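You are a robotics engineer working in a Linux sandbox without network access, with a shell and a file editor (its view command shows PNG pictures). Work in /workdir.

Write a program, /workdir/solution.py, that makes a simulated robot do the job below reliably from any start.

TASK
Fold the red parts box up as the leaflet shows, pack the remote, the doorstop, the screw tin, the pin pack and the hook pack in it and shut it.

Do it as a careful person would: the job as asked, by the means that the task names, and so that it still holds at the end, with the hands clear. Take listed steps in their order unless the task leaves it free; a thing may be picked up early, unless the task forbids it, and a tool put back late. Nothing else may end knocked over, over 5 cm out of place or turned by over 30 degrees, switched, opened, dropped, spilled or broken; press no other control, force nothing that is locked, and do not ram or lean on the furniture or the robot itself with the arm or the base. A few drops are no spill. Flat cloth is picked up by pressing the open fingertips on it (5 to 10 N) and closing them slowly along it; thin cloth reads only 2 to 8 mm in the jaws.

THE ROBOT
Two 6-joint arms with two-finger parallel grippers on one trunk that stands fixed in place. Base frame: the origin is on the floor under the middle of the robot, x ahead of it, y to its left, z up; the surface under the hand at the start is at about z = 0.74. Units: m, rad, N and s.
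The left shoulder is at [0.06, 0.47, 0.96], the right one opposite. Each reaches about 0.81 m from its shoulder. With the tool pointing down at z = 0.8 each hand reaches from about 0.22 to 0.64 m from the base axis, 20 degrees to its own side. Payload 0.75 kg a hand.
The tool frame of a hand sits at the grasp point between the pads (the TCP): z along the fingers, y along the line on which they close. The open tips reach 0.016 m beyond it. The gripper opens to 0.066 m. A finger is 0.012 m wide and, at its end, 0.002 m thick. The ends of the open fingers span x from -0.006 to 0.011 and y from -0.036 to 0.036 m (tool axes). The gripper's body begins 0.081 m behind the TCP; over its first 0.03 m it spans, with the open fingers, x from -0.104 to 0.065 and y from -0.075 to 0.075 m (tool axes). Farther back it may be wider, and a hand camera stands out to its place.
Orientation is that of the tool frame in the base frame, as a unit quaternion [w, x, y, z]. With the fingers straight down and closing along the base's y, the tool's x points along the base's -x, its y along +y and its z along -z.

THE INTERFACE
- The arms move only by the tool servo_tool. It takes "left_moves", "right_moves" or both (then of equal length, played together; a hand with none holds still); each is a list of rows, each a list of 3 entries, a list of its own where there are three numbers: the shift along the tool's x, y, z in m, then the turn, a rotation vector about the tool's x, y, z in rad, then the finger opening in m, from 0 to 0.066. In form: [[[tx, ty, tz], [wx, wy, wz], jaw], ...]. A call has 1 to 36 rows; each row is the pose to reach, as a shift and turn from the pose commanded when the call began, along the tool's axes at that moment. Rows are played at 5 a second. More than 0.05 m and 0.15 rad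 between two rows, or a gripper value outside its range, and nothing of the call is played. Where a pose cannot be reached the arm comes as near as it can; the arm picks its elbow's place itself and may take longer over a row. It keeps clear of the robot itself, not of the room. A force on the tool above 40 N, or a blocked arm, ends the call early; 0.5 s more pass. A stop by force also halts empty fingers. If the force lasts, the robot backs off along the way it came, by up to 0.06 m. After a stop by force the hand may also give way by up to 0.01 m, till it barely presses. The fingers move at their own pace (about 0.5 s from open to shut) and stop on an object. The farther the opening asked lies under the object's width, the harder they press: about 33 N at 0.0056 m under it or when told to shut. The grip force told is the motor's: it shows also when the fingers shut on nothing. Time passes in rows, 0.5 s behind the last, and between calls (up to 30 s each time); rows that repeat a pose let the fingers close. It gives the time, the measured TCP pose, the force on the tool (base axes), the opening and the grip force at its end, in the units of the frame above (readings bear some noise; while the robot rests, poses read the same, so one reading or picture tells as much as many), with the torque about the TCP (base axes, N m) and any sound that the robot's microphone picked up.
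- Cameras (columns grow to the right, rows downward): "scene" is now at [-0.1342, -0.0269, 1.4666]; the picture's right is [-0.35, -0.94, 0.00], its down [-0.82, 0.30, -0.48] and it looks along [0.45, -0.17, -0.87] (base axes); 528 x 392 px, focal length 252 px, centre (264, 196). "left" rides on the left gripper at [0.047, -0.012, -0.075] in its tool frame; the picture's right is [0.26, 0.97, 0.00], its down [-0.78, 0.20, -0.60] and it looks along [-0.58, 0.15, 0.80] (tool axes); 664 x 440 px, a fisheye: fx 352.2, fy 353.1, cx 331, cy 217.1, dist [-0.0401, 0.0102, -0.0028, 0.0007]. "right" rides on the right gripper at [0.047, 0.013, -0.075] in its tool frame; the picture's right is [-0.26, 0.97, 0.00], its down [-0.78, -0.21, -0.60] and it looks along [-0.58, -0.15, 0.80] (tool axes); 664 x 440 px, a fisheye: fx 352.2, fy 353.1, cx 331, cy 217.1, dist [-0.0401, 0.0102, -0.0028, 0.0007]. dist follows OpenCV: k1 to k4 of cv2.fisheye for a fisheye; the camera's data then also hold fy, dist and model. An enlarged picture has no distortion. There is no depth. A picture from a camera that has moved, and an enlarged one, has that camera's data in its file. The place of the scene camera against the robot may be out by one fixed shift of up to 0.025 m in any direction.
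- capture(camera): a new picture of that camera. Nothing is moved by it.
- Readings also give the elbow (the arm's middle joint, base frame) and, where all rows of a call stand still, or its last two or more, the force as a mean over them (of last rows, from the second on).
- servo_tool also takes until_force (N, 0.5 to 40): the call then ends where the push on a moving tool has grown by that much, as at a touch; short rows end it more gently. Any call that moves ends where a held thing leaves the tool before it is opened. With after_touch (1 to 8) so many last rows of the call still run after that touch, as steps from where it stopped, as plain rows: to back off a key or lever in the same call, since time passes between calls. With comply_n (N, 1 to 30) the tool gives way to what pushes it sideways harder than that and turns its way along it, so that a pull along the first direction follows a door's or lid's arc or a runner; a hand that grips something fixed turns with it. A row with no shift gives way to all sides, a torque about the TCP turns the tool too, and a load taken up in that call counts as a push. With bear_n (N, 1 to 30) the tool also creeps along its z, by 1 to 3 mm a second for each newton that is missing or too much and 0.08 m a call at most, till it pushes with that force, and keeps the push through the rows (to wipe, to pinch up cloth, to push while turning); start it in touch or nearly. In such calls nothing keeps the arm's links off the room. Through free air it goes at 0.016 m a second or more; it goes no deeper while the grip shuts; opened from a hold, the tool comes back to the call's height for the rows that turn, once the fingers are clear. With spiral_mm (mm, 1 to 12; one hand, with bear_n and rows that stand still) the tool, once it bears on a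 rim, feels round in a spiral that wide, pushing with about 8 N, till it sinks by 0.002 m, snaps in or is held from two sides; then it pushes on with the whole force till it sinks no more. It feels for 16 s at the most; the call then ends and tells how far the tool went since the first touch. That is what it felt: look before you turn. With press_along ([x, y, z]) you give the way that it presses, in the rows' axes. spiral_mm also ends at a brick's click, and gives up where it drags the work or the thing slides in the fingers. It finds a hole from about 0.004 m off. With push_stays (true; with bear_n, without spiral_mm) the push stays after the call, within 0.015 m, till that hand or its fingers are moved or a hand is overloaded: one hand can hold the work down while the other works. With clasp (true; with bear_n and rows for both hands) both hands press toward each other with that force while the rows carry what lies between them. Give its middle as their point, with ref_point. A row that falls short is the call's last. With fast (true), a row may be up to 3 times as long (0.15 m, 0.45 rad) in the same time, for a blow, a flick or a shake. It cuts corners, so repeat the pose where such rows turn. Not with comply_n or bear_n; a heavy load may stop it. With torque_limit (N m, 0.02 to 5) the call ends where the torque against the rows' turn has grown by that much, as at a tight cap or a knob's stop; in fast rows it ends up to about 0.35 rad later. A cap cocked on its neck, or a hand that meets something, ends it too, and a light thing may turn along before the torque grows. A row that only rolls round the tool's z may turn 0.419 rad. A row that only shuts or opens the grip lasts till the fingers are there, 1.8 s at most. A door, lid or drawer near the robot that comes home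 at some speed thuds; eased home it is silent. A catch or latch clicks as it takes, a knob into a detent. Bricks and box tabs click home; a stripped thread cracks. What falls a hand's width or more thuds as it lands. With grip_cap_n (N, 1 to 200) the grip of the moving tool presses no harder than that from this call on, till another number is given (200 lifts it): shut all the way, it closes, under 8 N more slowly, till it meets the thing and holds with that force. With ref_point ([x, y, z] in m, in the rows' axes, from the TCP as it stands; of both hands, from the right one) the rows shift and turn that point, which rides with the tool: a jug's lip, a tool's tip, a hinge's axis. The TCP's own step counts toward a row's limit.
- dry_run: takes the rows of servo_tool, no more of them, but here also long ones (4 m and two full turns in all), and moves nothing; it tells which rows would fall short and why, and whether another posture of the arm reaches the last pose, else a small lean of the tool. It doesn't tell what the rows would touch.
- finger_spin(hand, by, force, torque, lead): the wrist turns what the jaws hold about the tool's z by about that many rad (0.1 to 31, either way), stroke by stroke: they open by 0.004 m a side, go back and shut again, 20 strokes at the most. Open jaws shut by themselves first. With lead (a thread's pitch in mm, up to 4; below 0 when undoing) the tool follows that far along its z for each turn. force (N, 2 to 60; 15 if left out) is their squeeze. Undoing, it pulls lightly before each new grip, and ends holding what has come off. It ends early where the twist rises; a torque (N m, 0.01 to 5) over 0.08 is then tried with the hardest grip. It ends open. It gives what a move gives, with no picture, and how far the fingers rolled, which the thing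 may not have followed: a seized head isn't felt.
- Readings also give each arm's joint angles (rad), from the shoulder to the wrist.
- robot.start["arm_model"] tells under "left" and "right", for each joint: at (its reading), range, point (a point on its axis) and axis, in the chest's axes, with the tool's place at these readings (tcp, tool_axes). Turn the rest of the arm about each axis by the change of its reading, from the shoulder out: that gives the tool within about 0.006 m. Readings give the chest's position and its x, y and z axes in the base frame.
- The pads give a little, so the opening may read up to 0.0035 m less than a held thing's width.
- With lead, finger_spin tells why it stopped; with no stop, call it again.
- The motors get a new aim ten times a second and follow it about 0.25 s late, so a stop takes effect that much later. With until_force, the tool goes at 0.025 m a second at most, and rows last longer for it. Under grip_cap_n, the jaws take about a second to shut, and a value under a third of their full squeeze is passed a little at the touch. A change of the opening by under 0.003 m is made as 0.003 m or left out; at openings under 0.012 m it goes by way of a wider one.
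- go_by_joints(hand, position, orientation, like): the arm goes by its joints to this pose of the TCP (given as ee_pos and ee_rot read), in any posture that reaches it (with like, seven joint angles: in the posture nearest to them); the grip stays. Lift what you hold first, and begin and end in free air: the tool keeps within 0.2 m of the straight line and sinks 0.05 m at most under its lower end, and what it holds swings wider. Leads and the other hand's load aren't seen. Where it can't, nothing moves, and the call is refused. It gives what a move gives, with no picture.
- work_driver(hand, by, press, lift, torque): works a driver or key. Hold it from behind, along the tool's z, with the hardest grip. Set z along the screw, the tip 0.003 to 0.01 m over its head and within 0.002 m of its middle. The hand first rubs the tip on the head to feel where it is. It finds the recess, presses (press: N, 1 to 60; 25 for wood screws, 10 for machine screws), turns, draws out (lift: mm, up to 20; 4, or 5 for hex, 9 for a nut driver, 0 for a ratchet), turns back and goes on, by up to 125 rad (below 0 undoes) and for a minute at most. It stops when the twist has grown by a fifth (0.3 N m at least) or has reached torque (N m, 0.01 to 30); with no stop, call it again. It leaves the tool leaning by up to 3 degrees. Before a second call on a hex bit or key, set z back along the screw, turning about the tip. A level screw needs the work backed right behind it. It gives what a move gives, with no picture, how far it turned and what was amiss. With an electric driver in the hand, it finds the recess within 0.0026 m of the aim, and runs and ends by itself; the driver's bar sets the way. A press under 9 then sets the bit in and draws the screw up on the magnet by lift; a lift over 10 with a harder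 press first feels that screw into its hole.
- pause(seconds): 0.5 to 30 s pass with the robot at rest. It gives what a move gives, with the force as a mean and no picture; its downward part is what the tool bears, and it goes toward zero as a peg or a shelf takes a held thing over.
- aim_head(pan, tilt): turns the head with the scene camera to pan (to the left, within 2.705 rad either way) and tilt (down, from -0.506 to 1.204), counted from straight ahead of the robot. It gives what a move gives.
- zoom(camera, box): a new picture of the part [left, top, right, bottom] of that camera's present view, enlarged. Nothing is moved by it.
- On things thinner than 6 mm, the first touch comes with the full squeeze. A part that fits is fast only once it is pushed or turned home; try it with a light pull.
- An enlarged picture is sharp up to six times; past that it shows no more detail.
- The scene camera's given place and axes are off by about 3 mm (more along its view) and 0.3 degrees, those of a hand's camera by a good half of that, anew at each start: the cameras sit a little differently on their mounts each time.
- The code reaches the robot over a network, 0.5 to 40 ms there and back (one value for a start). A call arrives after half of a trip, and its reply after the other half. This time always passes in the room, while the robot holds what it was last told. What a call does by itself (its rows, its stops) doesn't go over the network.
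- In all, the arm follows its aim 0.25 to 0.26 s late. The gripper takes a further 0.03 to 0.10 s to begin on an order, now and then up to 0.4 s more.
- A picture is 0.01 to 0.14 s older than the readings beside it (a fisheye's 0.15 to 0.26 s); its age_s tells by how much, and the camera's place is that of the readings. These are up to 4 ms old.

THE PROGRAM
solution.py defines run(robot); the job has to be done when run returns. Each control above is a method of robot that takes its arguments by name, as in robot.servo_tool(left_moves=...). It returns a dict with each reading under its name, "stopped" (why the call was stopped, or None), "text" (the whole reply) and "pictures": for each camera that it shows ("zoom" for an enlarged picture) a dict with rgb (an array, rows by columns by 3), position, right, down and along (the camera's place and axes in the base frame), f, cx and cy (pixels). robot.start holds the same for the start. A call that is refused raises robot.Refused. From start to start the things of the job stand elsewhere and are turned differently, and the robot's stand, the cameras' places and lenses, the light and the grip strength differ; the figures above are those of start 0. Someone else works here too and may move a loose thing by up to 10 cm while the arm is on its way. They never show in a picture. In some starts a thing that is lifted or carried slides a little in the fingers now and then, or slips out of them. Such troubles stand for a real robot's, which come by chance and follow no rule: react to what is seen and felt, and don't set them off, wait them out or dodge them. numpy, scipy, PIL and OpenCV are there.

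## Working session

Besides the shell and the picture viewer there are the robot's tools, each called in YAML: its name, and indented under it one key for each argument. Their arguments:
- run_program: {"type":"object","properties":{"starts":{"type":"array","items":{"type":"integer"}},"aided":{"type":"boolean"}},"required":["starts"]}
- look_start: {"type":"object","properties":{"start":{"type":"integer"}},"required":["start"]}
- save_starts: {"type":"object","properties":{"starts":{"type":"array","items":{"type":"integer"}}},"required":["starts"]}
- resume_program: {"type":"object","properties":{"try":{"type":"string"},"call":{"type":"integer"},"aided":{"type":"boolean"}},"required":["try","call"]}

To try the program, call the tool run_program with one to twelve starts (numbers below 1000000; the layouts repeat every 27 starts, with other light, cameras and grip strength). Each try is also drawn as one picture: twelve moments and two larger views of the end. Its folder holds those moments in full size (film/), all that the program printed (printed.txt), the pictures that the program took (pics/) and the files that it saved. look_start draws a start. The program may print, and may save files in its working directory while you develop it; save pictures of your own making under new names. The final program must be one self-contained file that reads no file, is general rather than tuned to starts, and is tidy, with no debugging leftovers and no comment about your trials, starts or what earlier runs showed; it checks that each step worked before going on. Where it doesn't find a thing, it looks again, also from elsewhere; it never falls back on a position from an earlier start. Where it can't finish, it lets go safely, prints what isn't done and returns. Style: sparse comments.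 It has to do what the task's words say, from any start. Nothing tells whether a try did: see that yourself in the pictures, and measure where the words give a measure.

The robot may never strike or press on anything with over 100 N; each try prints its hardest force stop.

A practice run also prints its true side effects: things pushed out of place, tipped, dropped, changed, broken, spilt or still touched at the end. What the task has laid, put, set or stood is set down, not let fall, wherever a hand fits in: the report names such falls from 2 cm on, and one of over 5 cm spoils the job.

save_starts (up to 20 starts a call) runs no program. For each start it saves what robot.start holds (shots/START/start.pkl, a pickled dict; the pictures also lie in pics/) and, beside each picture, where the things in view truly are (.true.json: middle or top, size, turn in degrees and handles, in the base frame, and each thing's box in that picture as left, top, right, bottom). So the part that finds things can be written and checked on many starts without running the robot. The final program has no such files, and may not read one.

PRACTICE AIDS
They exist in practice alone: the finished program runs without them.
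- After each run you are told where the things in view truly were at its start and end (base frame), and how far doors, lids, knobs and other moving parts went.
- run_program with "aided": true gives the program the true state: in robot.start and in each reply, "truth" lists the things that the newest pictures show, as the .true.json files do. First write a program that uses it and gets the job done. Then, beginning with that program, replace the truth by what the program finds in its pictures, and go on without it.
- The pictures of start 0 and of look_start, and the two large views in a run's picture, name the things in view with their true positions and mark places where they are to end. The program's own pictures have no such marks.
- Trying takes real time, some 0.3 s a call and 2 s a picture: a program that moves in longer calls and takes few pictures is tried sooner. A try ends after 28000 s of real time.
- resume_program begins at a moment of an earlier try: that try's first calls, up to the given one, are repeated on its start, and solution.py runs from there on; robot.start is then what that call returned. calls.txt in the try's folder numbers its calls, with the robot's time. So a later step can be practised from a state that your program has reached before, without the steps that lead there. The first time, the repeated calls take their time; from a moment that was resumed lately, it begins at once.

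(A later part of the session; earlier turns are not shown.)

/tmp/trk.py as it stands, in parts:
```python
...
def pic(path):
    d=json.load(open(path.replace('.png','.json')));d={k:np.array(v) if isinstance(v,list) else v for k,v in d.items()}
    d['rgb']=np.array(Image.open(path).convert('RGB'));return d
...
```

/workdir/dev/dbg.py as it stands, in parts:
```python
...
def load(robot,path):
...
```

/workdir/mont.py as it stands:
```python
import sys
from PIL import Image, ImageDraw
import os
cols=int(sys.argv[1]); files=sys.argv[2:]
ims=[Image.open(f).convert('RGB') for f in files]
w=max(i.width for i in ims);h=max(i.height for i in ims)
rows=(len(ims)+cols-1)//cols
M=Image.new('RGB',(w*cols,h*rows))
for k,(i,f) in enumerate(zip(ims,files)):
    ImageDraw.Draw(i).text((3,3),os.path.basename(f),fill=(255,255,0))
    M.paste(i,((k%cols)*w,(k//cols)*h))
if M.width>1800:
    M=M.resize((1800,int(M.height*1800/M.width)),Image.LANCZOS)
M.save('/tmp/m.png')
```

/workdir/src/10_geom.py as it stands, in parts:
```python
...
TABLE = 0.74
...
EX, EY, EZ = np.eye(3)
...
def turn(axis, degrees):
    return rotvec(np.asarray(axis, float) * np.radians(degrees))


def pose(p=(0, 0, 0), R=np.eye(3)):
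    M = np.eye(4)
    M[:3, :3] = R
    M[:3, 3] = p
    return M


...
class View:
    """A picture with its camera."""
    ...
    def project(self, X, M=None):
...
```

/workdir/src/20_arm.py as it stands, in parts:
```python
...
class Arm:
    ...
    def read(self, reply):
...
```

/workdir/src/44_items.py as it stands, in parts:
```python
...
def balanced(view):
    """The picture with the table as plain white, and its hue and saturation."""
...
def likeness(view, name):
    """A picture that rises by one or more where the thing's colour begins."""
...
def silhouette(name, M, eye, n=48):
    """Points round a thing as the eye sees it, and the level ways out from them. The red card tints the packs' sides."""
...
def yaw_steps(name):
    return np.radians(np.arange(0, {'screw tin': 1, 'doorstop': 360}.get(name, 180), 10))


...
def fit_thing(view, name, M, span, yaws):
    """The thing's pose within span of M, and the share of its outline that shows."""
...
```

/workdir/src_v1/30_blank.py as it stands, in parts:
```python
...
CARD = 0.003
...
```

```bash
cd /workdir && cat src/70_lid.py src/80_job.py dev/dbg.py dev/full.py dev/e34.py sumry.py
```

```text
def hold_box(rig, box):
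    """The left hand takes the near wall and keeps the box down."""
    arm, M = rig.left, wall_grip(box, 'near', 0.035, 1, 0.022)
    p, across = apply(M, [0.003, 0, TIP]), box.B[:3, 0]
    for tilt in (15, 22, 29, 36, 43):
        grips = [tips_at(p, turn(across, -tilt) @ M[:3, :3] @ turn(EZ, spin)) for spin in (0, 180)]
        grip = min(grips, key=lambda G: G[:3, 0] @ box.B[:3, 1])
        q, ease = arm.posture([lifted(grip, 0.07), lifted(grip, -0.03)])
        if ease > 0.03:
            break
    arrive(rig, arm, box, lifted(grip, 0.07), q)
    rig.move(arm, [(lifted(grip, 0.035), 0.025), grip], grip_cap_n=200)
    rig.move(arm, [(grip, 0)] * 4 + [(grip, 0, pushing(grip, p, -15 * EZ))] * 2)


def on_panel(box, name, point, **angles):
    return apply(box.but(box.B, angles).frames()[name], point)


def raise_lid(rig, box):
    """While the left hand holds the box, carry the lid up by its far wing, which may turn between the pads."""
    hold_box(rig, box)
    arm, across, angles = rig.right, box.B[:3, 0], np.linspace(box.angle['back'], 90, 16)
    ways = [[tips_at(on_panel(box, 'far wing', [WING + 0.024, -0.24, CARD / 2], back=a),
                     turn(across, -0.55 * a) @ axes(-EZ, flip * across)) for a in angles] for flip in (1, -1)]
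    way, q = easiest(arm, [(way, [lifted(way[0], 0.08)] + way[::3]) for way in ways])
    rig.travel(arm, lifted(way[0], 0.08), q)
    rig.move(arm, [(lifted(way[0], 0.03), 0.03), way[0]], grip_cap_n=200)
    rig.move(arm, [(way[0], 0)] * 5, grip_cap_n=15)
    rig.move(arm, way)
    rig.pause(5)
    rig.move(arm, [M for M, a in zip(way, angles) if a > 35][::-1])
    withdraw(rig, arm, 0.03)
    withdraw(rig, rig.left, 0.025)
    clear_hands(rig)


def behind_lid(box, back, lid, depth=-0.003):
    """The open right fingertips on the lid's outside."""
    p = on_panel(box, 'lid', [0.01, -FLAP + np.interp(back + lid, [90, 150], [0.025, 0.05]), depth], back=back, lid=lid)
    return tips_at(p, turn(box.B[:3, 0], np.interp(back + lid, [90, 170], [50, 30])) @ axes(-EZ, box.B[:3, 0]))


def from_front(box, p, tilt=55):
    return tips_at(p, turn(box.B[:3, 0], -tilt) @ axes(-EZ, box.B[:3, 1]))


def lower_lid(rig, box, target):
    """The left fingertips stop the box from sliding while the right ones push the lid over; they stay on it."""
    left, right = rig.arms
    back, lid, ahead = box.angle['back'], box.angle['lid'], box.B[:3, 1]
    stop = from_front(box, apply(box.B, [0, FRONT + 0.005, 0.036]))
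    before = pose(0.04 * ahead) @ stop
    arrive(rig, left, box, lifted(before, 0.07), left.posture([before, stop])[0])
    rig.move(left, [(before, 0.003), stop], grip_cap_n=200)
    stages = [(a, lid) for a in np.linspace(back, 90, int((90 - back) / 9) + 1)]
    stages += [(90, a) for a in np.linspace(lid, target, int(abs(target - lid) / 7) + 2)[1:]]
    way, start = [behind_lid(box, *stage) for stage in stages], behind_lid(box, back, lid, -0.03)
    away = pose(-0.04 * ahead) @ start
    rig.travel(right, lifted(away, 0.07), right.posture([away] + way)[0])
    rig.move(right, [(away, 0.05), start], grip_cap_n=200)
    rig.move(right, way + way[-1:] * 10)
    show(rig, right, 'pushed', box.B);look(rig, box.B, (0, 0, .06), .16)  # dbg
    rig.move(left, [pose(0.06 * ahead) @ stop, pose(0.07 * ahead + 0.08 * EZ) @ stop])


def tuck_flap(rig, box, bend):
    """One left finger keeps the lid down while the other bends the flap in, against the right hand, and leads it into the box."""
    left, right = rig.arms
    lid, flap = 68, box.angle['flap']
    lower_lid(rig, box, lid + 2)
    box.angle['back'] = 90
    locate(rig, box, {'lid': (lid - 6, lid + 6), 'flap': (flap - 4, flap + 12)}, ['back'])
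    save(rig, 'held', box=box.__dict__)  # dbg
    along, ahead, flap = box.B[:3, 0], box.B[:3, 1], box.angle['flap']
    backing = apply(box.B, [0, -FRONT - CARD / 2, 0.04])
    R = turn(along, 35) @ axes(-EZ, along)
    behind = pose(backing - R @ [0.009 if R[2, 0] > 0 else -0.001, 0, TIP], R)

    def on_flap(lid, flap, force=0., off=0.):
        p = on_panel(box, 'flap', [0, -FLAP - 0.026, -0.001 - off], back=90, lid=lid, flap=flap)
        gap = np.interp(flap, [65, 90], [0.04, 0.031])
        M = from_front(box, p, np.interp(flap, [65, 105], [28, 42])) @ pose([0, -gap / 2, 0])
        return M, gap - GAP, pushing(M, p, force * unit(backing + 0.012 * EZ - p))

    def bear(start, end):
        stages = [*np.linspace(start, end, 4)[1:], end]
        rig.move_both([on_flap(*stage) for stage in stages],
                      [(behind, 0.05, pushing(behind, backing, stage[2] * ahead)) for stage in stages])
        return (left.where() - left.goal - right.where() + right.goal)[:3, 3] @ ahead

    rig.move(left, [on_flap(lid, flap, 0, 0.025), on_flap(lid, flap, 0, 0.008)])
    rig.settle(left)
    rig.move(left, [on_flap(lid, flap)] * 2, step=0.004)
    rig.move(right, [lifted(right.goal, 0.025), pose(0.06 * EZ - 0.03 * ahead) @ behind, pose(-0.025 * ahead) @ behind])
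    rig.move(right, [behind] * 2, step=0.006)
    more, stage = 0, (lid, flap, 0)
    for lid, angle in [(lid, a) for a in np.linspace(flap, bend, 5)[1:]] + [(a, bend) for a in (lid, 72, 76, 79)]:
        last, stage = stage, (lid, angle, np.clip(0.09 * (angle - flap) + more, 0, 12))
        too_wide = bear(last, stage)
        more += 300 * (too_wide - 0.001)
        print('   tuck', np.round(stage, 1), round(too_wide * 1000, 1), np.round((left.where() - left.goal)[:3, 3] * 1000, 1), end='');look(rig, box.B, (0, 0, .06), .12)  # dbg
    bear(stage, (lid, 92, 0))
    box.angle.update(back=90, lid=lid + 1, flap=max(flap, 0.58 * bend))
    show(rig, left, 'eased', box.B);look(rig, box.B, (0, 0, .06), .12)  # dbg
    rig.move(right, [pose(-0.02 * ahead) @ behind, pose(0.06 * EZ - 0.02 * ahead) @ behind, behind_lid(box, 90, lid, -0.025)])
    rig.move(right, [behind_lid(box, 90, lid + 2)] * 2, step=0.005)
    show(rig, right, 'on lid', box.B);look(rig, box.B, (0, 0, .06), .12)  # dbg
    rig.move(left, [left.goal @ pose([0, 0, -0.05]), pose(0.05 * ahead + 0.1 * EZ) @ left.goal])


def press_lid(rig, box):
    """Press the lid home, step by step as long as it gives way."""
    arm, back, lid = rig.right, box.angle['back'], box.angle['lid']
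    if norm(arm.goal[:3, 3] - behind_lid(box, back, lid)[:3, 3]) > 0.03:
        above = behind_lid(box, back, lid, -0.06)
        arrive(rig, arm, box, above, arm.posture([above, behind_lid(box, 90, 90)])[0])
        rig.move(arm, [(behind_lid(box, back, lid, -0.01), 0.05)], grip_cap_n=200)
    for t in np.linspace(0, 1, 5)[1:]:
        M = behind_lid(box, back + t * (90 - back), lid + t * (90 - lid))
        rig.move(arm, [(M, 0.05, pushing(M, M[:3, 3], -3 * EZ))] * 2, step=0.005)
        show(rig, arm, 'press', box.B);look(rig, box.B, (0, 0, .06), .12)  # dbg
        if (arm.where() - M)[2, 3] > 0.009:
            break
    rig.pause(3)
    rig.move(arm, [lifted(arm.goal, 0.02), lifted(arm.goal, 0.08)], step=0.01)
    clear_hands(rig)
    rig.pause(5)


# Where the box is kept: while it lies flat, while its front is pressed home, and after that.
FLAT_HOME, PRESS_HOME, HOME = flat_pose(0.385, -0.255, 0), flat_pose(0.39, -0.16, 0), flat_pose(0.39, -0.18, 0)
NEAR_WING_HOME = flat_pose(0.412, -0.18, 0.1)
SIDE_HOMES = {'near': flat_pose(0.42, -0.255, 0), 'far': flat_pose(0.395, -0.255, 0)}


def clear_hands(rig):
    """Let go of everything and put both hands out of the way."""
    for step in (lambda arm: arm.where()[2, 3] < TABLE + 0.11 and withdraw(rig, arm),
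                 lambda arm: park(rig, arm), lambda arm: park(rig, arm)):
        for arm in rig.arms:
            with contextlib.suppress(Stopped):
                step(arm)


def repeat(rig, box, what, done, action, unknown={}, tries=8):
    """Try an action till a look at the box shows that it has worked."""
    for attempt in range(tries):
        if done():
            return
        print('STEP', what, attempt, 't=%.0f' % rig.clock)  # dbg
        try:
            action(attempt)
            park(rig, rig.right)
            locate(rig, box, unknown)
        except Stopped as why:
            print('   stopped:', why)  # dbg
            clear_hands(rig)
            locate(rig, box, unknown)
    if not done():
        raise Failed(what)


def keep_at(rig, box, B, within=0.02):
    def there():
        turned = abs(wrap(yaw_of(box.B) - yaw_of(B))) if max(box.angle['near'], box.angle['far']) > 48 else 0
        return norm(box.B[:3, 3] - B[:3, 3]) < within and turned < 4 * within
    repeat(rig, box, 'the box is not in place', there, lambda _: shift_box(rig, box, B), tries=4)


def raise_panel(rig, box, name, B, enough, first, final, within=0.02):
    targets = [first]

    def action(attempt):
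        if max(box.angle['near'], box.angle['far']) > 48 or not can_pry(rig, box, name):
            keep_at(rig, box, B, within)
        half_way = box.angle[name] > 52 and first != final
        target = max(targets[-1] + 5, final) if half_way else first
        if pry(rig, box, name, target, 4 * (target >= final), (-2.5, -2, -3)[attempt % 3]):
            targets.append(target)
    repeat(rig, box, f'the {name} is not up', lambda: box.angle[name] >= enough and max(targets) >= final, action, {name: (0, 112)}, 20)


def can_pry(rig, box, name):
    C = box.crease(name)
    return any(rig.right.posture([stand(C, 0.009, lean, gap, 0, flip) for lean, gap in ((-5, WIDE), (20, 0.05), (40, 0.05))])[1] > 0.05
               for flip in (1, -1))


def raise_sides(rig, box):
    for name in ('near', 'far') if can_pry(rig, box, 'near') or not can_pry(rig, box, 'far') else ('far', 'near'):
        raise_panel(rig, box, name, SIDE_HOMES[name], 77, 115, 138)


def fold_ears(rig, box):
    keep_at(rig, box, FLAT_HOME, 0.015)
    held = None
    for name, target, x in (('near back ear', 160, -0.07), ('far back ear', 160, -0.07), ('far front ear', 150, -0.07),
                            ('near front ear', 150, 0.07)):
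        def action(attempt):
            nonlocal held
            if held != x or rig.left.goal[2, 3] > TABLE + 0.05:
                clear_hands(rig)
                keep_at(rig, box, FLAT_HOME)
                hold_down(rig, box, x)
                held = x
            fold_ear(rig, box, name, min(target + 6 * attempt, 168))
        repeat(rig, box, f'the {name} is not in', lambda: box.angle[name] > 78, action, {name: (-6, 116)}, 5)
    clear_hands(rig)


def lock_front(rig, box):
    raise_panel(rig, box, 'inner', FLAT_HOME, 84, 125, 170)
    raise_panel(rig, box, 'front', FLAT_HOME, 33, 80, 80)
    save(rig, 'front', box=box.__dict__)  # dbg
    for attempt in range(4):
        try:
            if attempt:
                keep_at(rig, box, FLAT_HOME)
            roll_front(rig, box)
            clicks = press_home(rig, box, PRESS_HOME)
        except Stopped as why:
            print('   stopped:', why)  # dbg
            clear_hands(rig)
            clicks = 0
        locate(rig, box, {'front': (20, 94)})
        if clicks >= 2 and box.angle['front'] > 80:
            box.angle.update(ROLLED)
            box.fixed |= set(ROLLED)
            return
        if box.angle['top'] > 20:
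            box.angle.update(SPRUNG)
            locate(rig, box, {'front': (20, 94)})
    raise Failed('the front wall is not locked')


def fold_lid_edges(rig, box):
    raise_panel(rig, box, 'flap', HOME, 52, 118, 118)
    raise_panel(rig, box, 'far wing', HOME, 83, 115, 150)
    raise_panel(rig, box, 'near wing', NEAR_WING_HOME, 83, 115, 150, 0.012)
    box.fixed |= {'flap', 'far wing', 'near wing'}


def pack_box(rig, box):
    keep_at(rig, box, HOME, 0.015)
    missing = pack(rig, box)
    if missing:
        raise Failed('not found: ' + ', '.join(missing))


def shut_box(rig, box):
    keep_at(rig, box, HOME, 0.015)
    repeat(rig, box, 'the back wall is not up', lambda: box.angle['back'] > 20, lambda _: raise_lid(rig, box), {'back': (0, 70)}, 4)
    save(rig, 'raised', box=box.__dict__)  # dbg

    def down():
        return box.angle['back'] + box.angle['lid']

    def action(attempt):
        if down() < 160:
            keep_at(rig, box, HOME, 0.015)
            tuck_flap(rig, box, 110 + 3 * attempt)
        press_lid(rig, box)
    repeat(rig, box, 'the lid is not shut', lambda: down() > 176, action, {'back': (24, 90), 'lid': (0, 94)}, 6)


STEPS = {'fold the sides up': raise_sides, 'fold the ears in': fold_ears, 'lock the front wall': lock_front,
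         'fold the wings and the flap': fold_lid_edges, 'pack the things': pack_box, 'shut the lid': shut_box}


def run(robot):
    robot = Counting(robot)  # dbg
    rig, to_do = Rig(robot), list(STEPS)
    try:
        box = survey(rig)
        save(rig, 'survey', box=box.__dict__)  # dbg
        for what, step in STEPS.items():
            step(rig, box)
            to_do.remove(what)
            save(rig, step.__name__, box=box.__dict__)  # dbg
    except Failed as why:
        print(f'Given up: {why}. Not done: {", ".join(to_do)}.')
    clear_hands(rig)


import pickle, json, os
np.set_printoptions(precision=4, suppress=True, linewidth=200)
def show(rig,arm,tag='',B=None):
    M=arm.where();G=arm.goal;p=apply(M,EZ*TIP);g=apply(G,EZ*TIP)
    if B is not None: p=apply(inv(B),p);g=apply(inv(B),g)
    s=[k+': '+str(v) for k,v in rig.reply.items() if 'sound' in k or 'heard' in k]
    print(f"{tag:8s} t={rig.clock:.0f} {arm.name[0]} tip",np.round(p*1000,1),'off',np.round((p-g)*1000,1),'rot',np.round(np.degrees(logrot(M[:3,:3]@G[:3,:3].T)),1),'F',arm.force,'w',arm.width,arm.squeeze,*s)
def truth(r,B=None):
    o=[]
    for t in r.get('truth',[]):
        if t['name']=='red parts box': o.append(f"box {t['centre']} yaw {t['yaw']} tilt {t['tilt']}")
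        elif 'now' in t and 'red parts' in t['name']: o.append(f"{t['name'][14:]}={t['now']:.0f}") if abs(t['now'])>.4 else 0
    print('   TRUTH','; '.join(o))
class Counting:
    def __init__(s,robot,n=0): s._r=robot;s.n=n;s.start=robot.start;s.Refused=robot.Refused
    def __getattr__(s,k):
        if k.startswith('_'): raise AttributeError(k)
        f=getattr(s._r,k)
        def g(**kw):
            s.n+=1;r=f(**kw);s.zooms=s.__dict__.get('zooms',0)+(k=='zoom')
            if k in('servo_tool','go_by_joints'):
                h=kw.get('hand') or ('left' if 'left_moves' in kw else 'right');w,x,y,z=r[h+'_ee_rot'];Rm=Rotation.from_quat([x,y,z,w]).as_matrix()
                open('trace.txt','a').write(f"{s.n} t={r['clock']:.0f} {k[:5]} {h[0]} n={len(kw.get(h+'_moves',[]))} p={np.round(np.array(r[h+'_ee_pos'])*1000)} z={np.round(Rm[:,2],2)} w={r[h+'_grip_width']} {r[h+'_finger_force']} F={r[h+'_ft_force']} | {tstr(r)}\n")
            if r.get('stopped'): print('STOP',s.n,k,r['stopped'])
            for l in r.get('text','').split('\n'):
                if k in('servo_tool','go_by_joints','pause') and not l.startswith(('clock','left_','right_','chest','head pan','right joints allow','left joints allow','stops so far','stopped in')): print('NOTE',s.n,l,[x for x in r if not x.startswith(('clock','left','right','chest','head','text','truth','pictures','stopped'))])
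            return r
        return g
def _enc(o):
    if isinstance(o,Arm): return ('ARM',dict(o.__dict__))
    return o
def save(rig,name,**extra):
    d={k:v for k,v in rig.__dict__.items() if k not in('robot','left','right','arms','wide','last')}
    w=dict(rig.wide.__dict__);w.pop('arm',None)
    pickle.dump((rig.robot.n,d,[dict(a.__dict__) for a in rig.arms],w,rig.robot.start,extra),open(f'ck_{name}.pkl','wb'))
    print('CHECKPOINT',name,'call',rig.robot.n)
def load(robot,path):
    n,d,arms,w,start,extra=pickle.load(open(path,'rb'))
    robot=Counting(robot,n);robot.start=start
    rig=Rig.__new__(Rig);rig.clicks=0;rig.__dict__.update(d);rig.robot=robot;rig.arms=[]
    for a in arms:
        A=Arm.__new__(Arm);A.push=NO_PUSH;A.__dict__.update(a);rig.arms.append(A)
    rig.left,rig.right=rig.arms
    rig.wide=View.__new__(View);rig.wide.__dict__.update(w)
    return rig,extra
def look(rig,B,c=(0,0,0),r=0.13):
    z=rig.zoom(apply(B,np.array(c)+np.array([[r,r,0],[-r,-r,0],[r,-r,0],[-r,r,0]])));print('      ',tstr(rig.last));return z
def resume(robot,path,n=None):
    rig,ex=load(robot,'/workdir/runs/'+path);box=Box(None);box.__dict__.update(ex['box'])
    if n:
        rig.robot.n=n;rig.ask('pause',seconds=.5)
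        for a in rig.arms:
            a.jaw=min(a.width,OPEN);a.restart();M=pose(PARKED[a.name],DOWN);rig.travel(a,M,a.posture([M])[0])
    return rig,box
def go_on(rig,box,*steps):
    try:
        for step in steps:
            step(rig,box);save(rig,step.__name__,box=box.__dict__)
    except Failed as why: print('GIVEN UP',why)
    clear_hands(rig)
def tipat(p,R,y=0): return pose(np.asarray(p)-R@[0.0025,y,TIP],R)
def peek(rig,arm,side=-1,half=60):
    """zoom of the hand camera on a fingertip"""
    v=rig.hand_view(arm) if not hasattr(arm,'tipuv') else None
    if v is not None: arm.mount0=v.mount;arm.tipuv=(v.f,v.c,v.k)
    V=View.__new__(View);V.f,V.c,V.k=arm.tipuv;V.M=arm.mount0
    uv=V.project(np.array([.0025,side*(arm.width/2+.0015),TIP]))
    r=rig.robot.zoom(camera=arm.name,box=[int(uv[0]-half*1.5),int(uv[1]-half),int(uv[0]+half*1.5),int(uv[1]+half)]);truth(r)
TN={'right side':'near','left side':'far','front wall':'front','wall top':'top','inner wall':'inner','back wall':'back','lid':'lid','lid flap':'flap','right lid wing':'near wing','left lid wing':'far wing'}
for a,b in(('right','near'),('left','far')):
    for e_ in('front','back'): TN[f'{a} {e_} ear']=f'{b} {e_} ear'
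def angs(r): return {TN[t['name'][14:]]:t['now'] for t in r.get('truth',[]) if 'now' in t and t['name'][14:] in TN}
QUIET=[]
def tstr(r):
    b=[f"{t['centre']} {t['yaw']-180 if t['yaw']>0 else t['yaw']+180:.0f}/{t['tilt']}" for t in r.get('truth',[]) if t['name']=='red parts box']
    return ' '.join(b)+' '+' '.join(f"{''.join(w[0] for w in k.split()) if ' ' in k else k}={v:.0f}" for k,v in sorted(angs(r).items()) if abs(v)>.5 and k not in QUIET)
def S(rig,arm,C,tag,flip=1):
    p=apply(inv(C)@arm.where(),[.0025,-flip*(arm.width+GAP)/2,TIP]);d=np.degrees(logrot(arm.where()[:3,:3]@arm.goal[:3,:3].T))@C[:3,:3]
    print(f"{tag:22s} anchor",np.round(p*1000,1),'rot',np.round(d,1),'Fz',arm.force[2],'w',arm.width,arm.squeeze,'|',tstr(rig.reply))
def true_box(rig,box,lid=False):
    look_at=apply(box.B,[[.16,.2,0],[-.16,-.37,0],[.16,-.37,0],[-.16,.2,0]])
    if lid: rig.zoom(apply(box.B,[[.14,-.2,0],[-.14,-.37,0],[.14,-.37,0],[-.14,-.2,0]]));box.angle.update(angs(rig.last))
    rig.zoom(look_at);r=rig.last;box.angle.update(angs(r))
    P=[];Q=[]
    for t in r['truth']:
        n=TN.get(t['name'][14:])
        if t['name']=='red parts box': P.append([0,0]);Q.append(t['centre'][:2]);yaw=np.radians(t['yaw']-180)
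        elif n in('near','far','front','back'): P.append(PANELS[n][1][:2]);Q.append(t['pivot'][:2])
    P,Q=np.array(P),np.array(Q)
    if len(P)>2:
        a,b=P-P.mean(0),Q-Q.mean(0);yaw=np.arctan2((a[:,0]*b[:,1]-a[:,1]*b[:,0]).sum(),(a*b).sum())
    c=Q.mean(0)-rotvec([0,0,yaw])[:2,:2]@P.mean(0)
    T=flat_pose(*c,yaw)
    if not hasattr(rig,'true_off'): rig.true_off=box.B@inv(T)
    box.B=rig.true_off@T;return box
def astr(box): return f"{np.round(box.B[:2,3],3)} {np.degrees(yaw_of(box.B)):.1f} "+' '.join(f"{''.join(w[0] for w in k.split()) if ' ' in k else k}={v:.0f}" for k,v in box.angle.items() if abs(v)>.5 and k not in box.fixed)
def truth_of(rig,name):
    for t in rig.reply.get('truth',[]):
        if t['name']==name: print('   TRUE',name,t['centre'],t['yaw'],t['tilt'])

def note(rig,box,unknown):
    T=[t for t in rig.last.get('truth',[]) if t['name']=='red parts box']
    with open('locates.pkl','ab') as f: pickle.dump(dict(zoom=rig.robot.zooms,n=rig.robot.n,B=box.B,angle=dict(box.angle),fixed=set(box.fixed),unknown=unknown,shift=rig.scene_shift,T=T,TA=angs(rig.last)),f)

def run(robot):
    rig,box=resume(robot,'062_start4/ck_raised.pkl')
    QUIET.extend(['front','inner','top','near front ear','far front ear','near back ear','far back ear','near','far'])
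    go_on(rig,box,shut_box)
    look(rig,box.B,(0,0,.03),.13)
import sys,re,glob
# compact log of a run: steps, stops, locate scores
for d in sys.argv[1:]:
  for p in sorted(glob.glob(f'/workdir/runs/{d}*/printed.txt')):
    print('=====',p.split('/')[-2]);out=[]
    for l in open(p):
        l=l.rstrip()
        if l.startswith('STEP'):
            m=re.match(r'STEP the (.*) is not (.*) (\d+) t=(\d+)',l);out.append(f'\n{m[4]}s {m[1]}/{m[2]}#{m[3]}' if m else l)
        elif 'stopped' in l and not l.startswith(('NOTE','STOP')): out.append('['+l.split('stopped:')[1].strip()[:60]+']')
        elif l.startswith('STOP') and 'left the tool' not in l: out.append('[STOP '+l[5:90]+']')
        elif l.startswith('NOTE') and 'reach' in l: out.append('[reach]')
        elif l.startswith(('Given','GIVEN','Trace','PLAN','CHECKPOINT')) or 'Error' in l: out.append('\n'+l.replace('CHECKPOINT','CK')[:120])
        elif 'locate' in l:
            m=re.match(r'\s*locate (\S+) \[\s*(\S+)\s+(\S+)\s*\] (\S+) (.*)\| T (.*)',l)
            if not m: continue
            e=dict(x.split('=') for x in m[5].split());t=dict(x.split('=') for x in m[6].split() if '=' in x)
            bad=[f'{k}={e[k]}(T{t[k]})' for k in e if k in t and abs(float(e[k])-float(t[k]))>4]
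            out.append(m[1]+(' '+','.join(bad) if bad else ''))
    print(' '.join(out))
```

```bash
cd /workdir && cat /tmp/pre.py /tmp/trk.py /tmp/t1.py /tmp/t2.py /tmp/t3.py 2>/dev/null; grep -n "found\|PLAN\|hand sees" runs/076_start0/printed.txt | tail -40; python3 mont.py 3 runs/076_start0/pics/879_zoom.png runs/076_start0/pics/88[0-4]_zoom.png
```

```text
import glob
src=''.join(open(f).read() for f in sorted(glob.glob('/workdir/src/*.py')))+open('/workdir/dev/dbg.py').read()
exec(src)
class Dummy:
    start=None;Refused=Exception
def trail(arm,way):
    q,e=arm.posture(way);print('ease',round(float(e),2))
    for M in way:
        q,m=arm.solve(M,q);print('  ',np.round(M[:3,3],3),np.round(q,2),round(m,4))
exec(open('/tmp/pre.py').read())
import time
from PIL import Image
def pic(path):
    d=json.load(open(path.replace('.png','.json')));d={k:np.array(v) if isinstance(v,list) else v for k,v in d.items()}
    d['rgb']=np.array(Image.open(path).convert('RGB'));return d
def overlay(view,box,scale=1):
    im=cv2.resize(view.rgb,None,fx=scale,fy=scale,interpolation=cv2.INTER_CUBIC).copy();eye=view.M[:3,3]
    uv=view.project(placed_edges(box,eye,red_edges(box,eye,NAMES))[0]);ok=sample(view.dark,uv)<.5
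    for p,o in zip(uv,ok): cv2.circle(im,(int((p[0]*scale-.5)*8),int((p[1]*scale-.5)*8)),5,(0,255,255) if o else (255,255,0),-1,cv2.LINE_AA,3)
    return im
def mkview(d):
    M=d['M'];p=dict(rgb=d['rgb'],position=M[:3,3],right=M[:3,0],down=M[:3,1],along=M[:3,2],f=d['f'][0],fy=d['f'][1],cx=d['c'][0],cy=d['c'][1])
    if d['k'] is not None: p.update(model='fisheye',dist=d['k'])
    v=View(p);v.given=d.get('given');return v
STARTS=[0,2,6,7,10,12,13,15,18,19]
def data(s): return pickle.load(open(f'/workdir/runs/057_start{s}/data.pkl','rb'))
exec(open('/tmp/trk.py').read())
rig,x=load(Dummy,'/workdir/runs/041_start4/ck_walls.pkl')
W=dict(near=83,far=80);E={f'{a} {b} ear':88 for a in('near','far') for b in('front','back')}
L={**W,**E,'near':89,'far':89,'front':90,'top':80,'inner':100}
cases=[('041',97,(.40,-.176,-6),{},{'near':(0,100)}),('041',134,(.45,-.18,-9),{},{'near':(0,100)}),('041',162,(.39,-.25,0),{'near':83},{'far':(0,100)}),('041',175,(.39,-.25,0),{'near':83},{'far':(0,100)}),
('041',206,(.39,-.25,0),{'near':83},{'far':(0,100)}),('041',218,(.39,-.25,0),{'near':83},{'far':(0,100)}),('041',238,(.39,-.25,0),W,{'near back ear':(-5,110)}),
('042',258,(.39,-.25,0),{**W,**E,'near front ear':0},{'far front ear':(-5,110)}),('042',303,(.39,-.25,0),{**W,**E},{'inner':(0,110)}),('042',326,(.39,-.25,0),{**W,**E},{'inner':(0,110)}),('042',349,(.39,-.25,0),{**W,**E,'inner':90},{'front':(0,95)}),
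('053',393,(.39,-.2,0),L,{}),('053',435,(.39,-.2,0),L,{'flap':(0,110)}),('053',535,(.39,-.2,0),{**L,'flap':103},{'far wing':(0,110)}),
('056',626,(.39,-.2,0),{**L,'flap':103,'far wing':83,'near wing':92},{'back':(0,92)}),('056',684,(.39,-.2,0),{**L,'flap':103,'far wing':83,'near wing':92,'back':88},{'lid':(0,95)})]
ims=[]
for r,n,B,a,u in cases:
    v=View(pic(f'/workdir/runs/{r}_start4/pics/{n:03d}_zoom.png'));v.M=rig.scene_shift@v.M
    box=Box(flat_pose(B[0],B[1],np.radians(B[2])));box.angle.update(a)
    if a.get('top'): box.fixed={'top','inner','near front ear','far front ear'}
    t=time.time();q=read_box(v,box,u);print(r,n,f'{time.time()-t:.2f}s q={q:.2f}',astr(box))
    ims.append(overlay(v,box))
cv2.imwrite('/tmp/m.png',cv2.resize(np.vstack([np.hstack(ims[k:k+4]) for k in range(0,16,4)]),None,fx=.92,fy=.92,interpolation=cv2.INTER_AREA)[...,::-1])
exec(open('/tmp/trk.py').read())
for s in STARTS:
    d=data(s);T=d['truth'];whole=mkview(d['whole']);t=T['red parts box']
    P=[];Q=[]
    for k,t2 in T.items():
        n=TN.get(k[14:])
        if n in('near','far','front','back','lid','flap'): P.append(PANELS[n][1][:2]);Q.append(t2['pivot'][:2])
    P,Q=np.array(P),np.array(Q);a,b=P-P.mean(0),Q-Q.mean(0);yaw=np.arctan2((a[:,0]*b[:,1]-a[:,1]*b[:,0]).sum(),(a*b).sum())
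    B=flat_pose(*(Q.mean(0)-rotvec([0,0,yaw])[:2,:2]@P.mean(0)),yaw)
    if len(P)<3: B=flat_pose(*t['centre'][:2],np.radians(t['yaw']-180))
    f=fit_camera(whole,d['B']);shift=B@f[0]@inv(whole.given)
    area=mkview(d['area']);area.M=shift@area.M
    print('start',s,'shift',np.round((area.M-area.given)[:3,3]*1000),np.round(np.degrees(logrot(shift[:3,:3])),2))
    for n in SIZES:
        t0=time.time();o=[]
        for G in thing_guesses(area,n,SHELF):
            c=np.array(T[n]['centre']);near=norm(G[:2,3]-c[:2])<.02;v=area
            hub='top hub' in T and norm(G[:2,3]-T['top hub']['centre'][:2])<.03
            if near or hub: v=mkview(d['close'][n if near else 'top hub']);v.M=shift@v.M
            M,sc=fit_thing(v,n,G,.009,yaw_steps(n))
            ty=T[n]['yaw']+(0 if n=='doorstop' else 90)
            o.append((f"OK {np.round((M[:2,3]-c[:2])*1000,1)} {wrap(np.degrees(yaw_of(M))-ty,360 if n=='doorstop' else 180):.0f}" if near else f"other {np.round(M[:2,3],2)}")+f" s={sc:.2f} l={int(has_label(v,n,M))}")
        print(f'  {n:10s} {time.time()-t0:.1f}s',' | '.join(o))
exec(open('/tmp/trk.py').read())
import sys
rig,x=load(Dummy,'/workdir/runs/053_start4/ck_locked.pkl');L,R=rig.arms
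ALL=pickle.load(open('/workdir/dev/all_truth.pkl','rb'))
box=Box(flat_pose(.39,-.2,0));box.angle.update({f'{a} {b} ear':88 for a in('near','far') for b in('front','back')},near=89,far=89,front=90,top=80,inner=100,flap=60);box.angle['near wing']=box.angle['far wing']=88
ims=[]
for s in map(int,sys.argv[1:]):
    T=ALL[s];things={n:flat_pose(*T[n]['centre'][:2],np.radians(T[n]['yaw']+(0 if n=='doorstop' else 90))) for n in SIZES if n in T}
    others=np.zeros(MAP.shape[:2],np.float32)
    if s in STARTS:
        d=data(s);whole=mkview(d['whole']);t=T['red parts box'];B=flat_pose(*t['centre'][:2],np.radians(t['yaw']-180))
        area=mkview(d['area']);area.M=B@fit_camera(whole,d['B'])[0]@inv(whole.given)@area.M
        others=strangers(area,Box(B),things)
        im=cv2.applyColorMap(np.clip(others*1700,0,255).astype(np.uint8),cv2.COLORMAP_JET);w=area.warp(MAP)[0][...,::-1]
        ims.append(cv2.resize(np.vstack([w[20:190,120:300][::-1,::-1],im[20:190,120:300][::-1,::-1]]),None,fx=2,fy=2,interpolation=cv2.INTER_NEAREST))
    log=[];t0=time.time()
    for _ in range(12):
        todo=[n for n,M in things.items() if not is_packed(box,n,M)]
        if not todo: break
        for limit,name in itertools.product((5,12),todo):
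            Tm,cl=things[name],Clutter(others,box,things,name)
            plan=into_box(R,box,name,Tm,cl) or to_relay(L,R,name,Tm,cl,limit) or to_relay(R,R,name,Tm,cl,limit)
            if plan: break
        else: log.append('FAIL '+str(todo));break
        G=plan[3][0];things[name]=plan[-1]
        log.append(f"{name[:4]}:{plan[0].name[0]} t{np.degrees(np.arccos(-G[2,2])):.0f} s{np.degrees(np.arcsin(G[2,1])):.0f} h{(plan[3][1]-G)[2,3]*1000:.0f}")
    print(s,f'{time.time()-t0:.0f}s',' | '.join(log))
if ims: cv2.imwrite('/tmp/m.png',np.vstack([np.hstack((ims+[ims[0]*0]*5)[k:k+5]) for k in range(0,len(ims),5)]))
319:   found doorstop 1.0 (array([ 0.387, -0.152,  0.743]), -90)
320:   found screw tin 1.0 (array([0.33 , 0.008, 0.74 ]), -6)
321:   found pin pack 0.95 (array([ 0.601, -0.063,  0.74 ]), 105)
322:   found hook pack 0.92 (array([0.505, 0.083, 0.74 ]), 61)
323:PLAN screw tin right
324:   hand sees screw tin 0.98 [3. 0. 0.] -12.5 z [ 0.  0. -1.]
330:   found remote 0.75 None
331:   found doorstop 1.0 (array([ 0.387, -0.152,  0.743]), -89)
332:   found screw tin 1.0 (array([ 0.385, -0.231,  0.743]), -6)
333:   found pin pack 0.95 (array([ 0.601, -0.063,  0.74 ]), 105)
334:   found hook pack 0.92 (array([0.505, 0.083, 0.74 ]), 61)
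336:PLAN hook pack left
337:   hand sees hook pack 1.0 [ 0. -3.  0.] 0.8 z [-0.08 -0.15 -0.98]
343:   found remote 0.75 None
344:   found doorstop 1.0 (array([ 0.387, -0.152,  0.743]), -89)
345:   found screw tin 1.0 (array([ 0.385, -0.231,  0.743]), -6)
346:   found pin pack 0.95 (array([ 0.601, -0.063,  0.74 ]), 106)
347:   found hook pack 0.97 (array([0.331, 0.014, 0.74 ]), 41)
348:PLAN hook pack right
349:   hand sees hook pack 0.97 [2. 0. 0.] -0.5 z [ 0.  0. -1.]
355:   found remote 0.75 None
356:   found doorstop 1.0 (array([ 0.384, -0.152,  0.743]), -90)
357:   found screw tin 1.0 (array([ 0.389, -0.233,  0.743]), -6)
358:   found pin pack 0.95 (array([ 0.601, -0.063,  0.74 ]), 105)
359:   found hook pack 1.0 (array([ 0.332, -0.222,  0.743]), 91)
361:PLAN pin pack right
362:   hand sees pin pack 0.8 [-3.  0.  0.] 0.0 z [ 0.2   0.5  -0.84]
368:   found remote 0.75 None
369:   found doorstop 1.0 (array([ 0.384, -0.152,  0.743]), -89)
370:   found screw tin 1.0 (array([ 0.389, -0.234,  0.743]), -6)
371:   found pin pack 0.97 (array([0.332, 0.011, 0.74 ]), 165)
372:   found hook pack 0.93 (array([ 0.331, -0.222,  0.743]), 91)
373:PLAN pin pack right
374:   hand sees pin pack 0.84 [ 1.  -0.5  0. ] -1.2 z [ 0.  0. -1.]
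380:   found remote 0.75 None
381:   found doorstop 0.97 (array([ 0.382, -0.152,  0.743]), -89)
382:   found screw tin 1.0 (array([ 0.388, -0.233,  0.743]), -6)
383:   found pin pack 0.93 (array([ 0.328, -0.144,  0.743]), 89)
384:   found hook pack 0.96 (array([ 0.33 , -0.222,  0.743]), 92)
385:Given up: not found: remote. Not done: pack the things, shut the lid.
```

View /tmp/m.png

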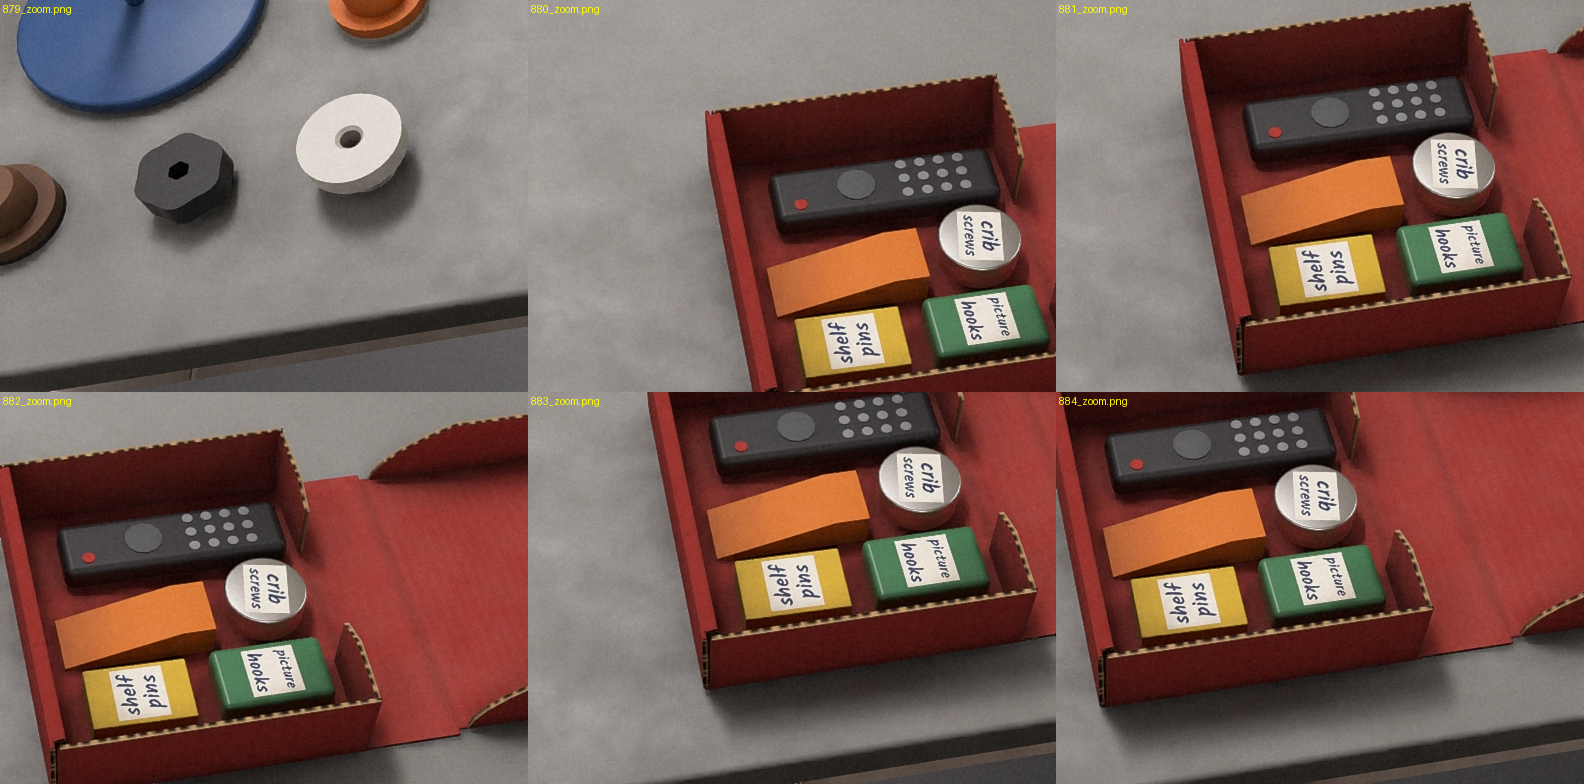

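```bash
cd /workdir && mkdir -p dev/tools && cp /tmp/pre.py /tmp/trk.py /tmp/t1.py /tmp/t2.py /tmp/t3.py dev/tools/ && ls runs | tail -12 && ls runs/076_start0/pics | tail -40 | tr '\n' ' ' && tail -20 runs/076_start0/calls.txt | cut -c1-200; grep -h "found remote" runs/07[06]*/printed.txt | cut -c1-90
```

```text
070_start2
070_start6
070_start7
071_start0
072_start0
073_start0
074_start0
075_start0
076_start0
076_start10
076_start13
076_start9
850_zoom.json 850_zoom.png 851_zoom.json 851_zoom.png 852_zoom.json 852_zoom.png 853_zoom.json 853_zoom.png 854_zoom.json 854_zoom.png 855_zoom.json 855_zoom.png 858_right.json 858_right.png 871_zoom.json 871_zoom.png 872_zoom.json 872_zoom.png 874_zoom.json 874_zoom.png 875_zoom.json 875_zoom.png 876_zoom.json 876_zoom.png 877_zoom.json 877_zoom.png 878_zoom.json 878_zoom.png 879_zoom.json 879_zoom.png 880_zoom.json 880_zoom.png 881_zoom.json 881_zoom.png 882_zoom.json 882_zoom.png 883_zoom.json 883_zoom.png 884_zoom.json 884_zoom.png 802 1308.1 s servo_tool
803 1308.9 s servo_tool
804 1310.8 s servo_tool
805 1312.4 s servo_tool
806 1313.6 s servo_tool
807 1314.7 s servo_tool
808 1317.1 s go_by_joints
809 1317.1 s zoom
810 1317.4 s zoom
811 1317.5 s zoom
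812 1318.0 s zoom
813 1318.1 s zoom
814 1318.2 s zoom
815 1319.1 s zoom
816 1319.2 s zoom
817 1319.3 s zoom
818 1319.5 s zoom
819 1319.6 s zoom
820 1319.7 s zoom
821 1319.8 s zoom
   found remote 1.0 (array([0.365, 0.156, 0.74 ]), -1)
   found remote 1.0 (array([ 0.35 , -0.029,  0.74 ]), 11)
   found remote 0.95 (array([ 0.45 , -0.182,  0.743]), 89)
   found remote 0.81 (array([ 0.45 , -0.182,  0.743]), 90)
   found remote 0.81 (array([ 0.45 , -0.182,  0.743]), 90)
   found remote 0.84 (array([ 0.452, -0.181,  0.743]), 91)
   found remote 0.84 (array([ 0.452, -0.182,  0.743]), 91)
   found remote 0.82 (array([ 0.45 , -0.182,  0.743]), 91)
   found remote 0.83 (array([ 0.451, -0.182,  0.743]), 90)
   found remote 0.83 (array([ 0.45 , -0.182,  0.743]), 91)
   found remote 1.0 (array([0.381, 0.022, 0.74 ]), 18)
   found remote 0.99 (array([ 0.45 , -0.18 ,  0.743]), 91)
   found remote 1.0 (array([ 0.45 , -0.18 ,  0.743]), 91)
   found remote 0.98 (array([ 0.451, -0.178,  0.743]), 91)
   found remote 0.99 (array([ 0.451, -0.178,  0.743]), 91)
   found remote 0.99 (array([ 0.452, -0.182,  0.743]), 92)
   found remote 1.0 (array([ 0.452, -0.182,  0.743]), 92)
   found remote 0.99 (array([ 0.452, -0.182,  0.743]), 92)
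   found remote 0.98 (array([ 0.452, -0.182,  0.743]), 92)
   found remote 0.95 (array([ 0.452, -0.182,  0.743]), 92)
   found remote 0.93 (array([0.593, 0.126, 0.74 ]), 76)
   found remote 1.0 (array([0.328, 0.01 , 0.74 ]), 48)
   found remote 0.96 (array([ 0.449, -0.182,  0.743]), 89)
   found remote 0.98 (array([ 0.449, -0.182,  0.743]), 89)
   found remote 0.94 (array([ 0.449, -0.183,  0.743]), 89)
   found remote 0.94 (array([ 0.449, -0.183,  0.743]), 89)
   found remote 0.94 (array([ 0.449, -0.183,  0.743]), 89)
   found remote 0.94 (array([ 0.452, -0.182,  0.743]), 91)
   found remote 0.95 (array([ 0.452, -0.182,  0.743]), 91)
   found remote 0.95 (array([ 0.451, -0.182,  0.743]), 91)
   found remote 0.92 (array([ 0.451, -0.182,  0.743]), 91)
   found remote 0.93 (array([ 0.449, -0.182,  0.743]), 92)
   found remote 0.98 (array([0.309, 0.064, 0.74 ]), 11)
   found remote 0.75 None
   found remote 0.77 (array([ 0.446, -0.188,  0.743]), 90)
   found remote 0.75 None
   found remote 0.75 None
   found remote 0.75 None
   found remote 0.75 None
   found remote 0.75 None
   found remote 0.75 None
   found remote 0.75 None
   found remote 1.0 (array([0.351, 0.085, 0.74 ]), 22)
   found remote 0.92 (array([ 0.45 , -0.177,  0.743]), 91)
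   found remote 0.92 (array([ 0.45 , -0.176,  0.743]), 91)
   found remote 0.84 (array([ 0.45 , -0.177,  0.743]), 90)
   found remote 0.81 (array([ 0.45 , -0.177,  0.743]), 91)
   found remote 0.83 (array([ 0.451, -0.177,  0.743]), 91)
   found remote 0.87 (array([ 0.451, -0.176,  0.743]), 91)
   found remote 0.81 (array([ 0.45 , -0.176,  0.743]), 91)
   found remote 0.87 (array([ 0.45 , -0.177,  0.743]), 91)
   found remote 0.83 (array([ 0.449, -0.177,  0.743]), 91)
   found remote 1.0 (array([0.345, 0.129, 0.74 ]), 172)
   found remote 0.98 (array([0.327, 0.012, 0.74 ]), 136)
   found remote 1.0 (array([0.391, 0.034, 0.74 ]), 136)
   found remote 0.98 (array([0.327, 0.014, 0.74 ]), 129)
   found remote 0.91 (array([ 0.448, -0.182,  0.743]), 90)
   found remote 0.89 (array([ 0.448, -0.182,  0.743]), 90)
   found remote 0.76 (array([ 0.448, -0.181,  0.743]), 90)
   found remote 0.76 (array([ 0.448, -0.181,  0.743]), 90)
   found remote 0.81 (array([ 0.452, -0.181,  0.743]), 92)
   found remote 0.77 (array([ 0.452, -0.181,  0.743]), 92)
   found remote 0.76 (array([ 0.452, -0.18 ,  0.743]), 92)
   found remote 0.79 (array([ 0.452, -0.181,  0.743]), 92)
   found remote 0.76 (array([ 0.451, -0.181,  0.743]), 92)
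```

```bash
cd /workdir && cat > /tmp/t4.py <<'EOF'
exec(open('/tmp/trk.py').read())
import sys
def last_zooms(run,k):
    return sorted(glob.glob(f'/workdir/runs/{run}/pics/*_zoom.png'))[-k:]
ims=[]
for run,n in (('076_start0',881),('076_start0',874),('076_start0',875)):
    rig,x=load(Dummy,f'/workdir/runs/{run}/ck_fold_lid_edges.pkl')
    v=View(pic(f'/workdir/runs/{run}/pics/{n:03d}_zoom.png'));v.M=rig.scene_shift@v.M
    M,sc=fit_thing(v,'remote',pose([.446,-.186,TABLE+CARD],turn(EZ,90)),.009,yaw_steps('remote'))
    print(n,sc,M[:2,3])
    L=likeness(v,'remote');rgb,hue,sat=balanced(v)
    im=v.rgb.copy();X,out=silhouette('remote',M,v.M[:3,3])
    for p in v.project(X): cv2.circle(im,(int(p[0]),int(p[1])),1,(0,255,255),-1)
    g=lambda a:np.dstack([np.clip(a*255,0,255).astype(np.uint8)]*3)
    ims.append(np.hstack([im,g(L/3),g(sat)]))
cv2.imwrite('/tmp/m.png',np.vstack(ims)[...,::-1])
EOF
python3 /tmp/t4.py
```

```text
881 0.6713841 [ 0.4425 -0.1875]
874 0.7886608 [ 0.443  -0.1875]
875 0.68988925 [ 0.4425 -0.1875]
```

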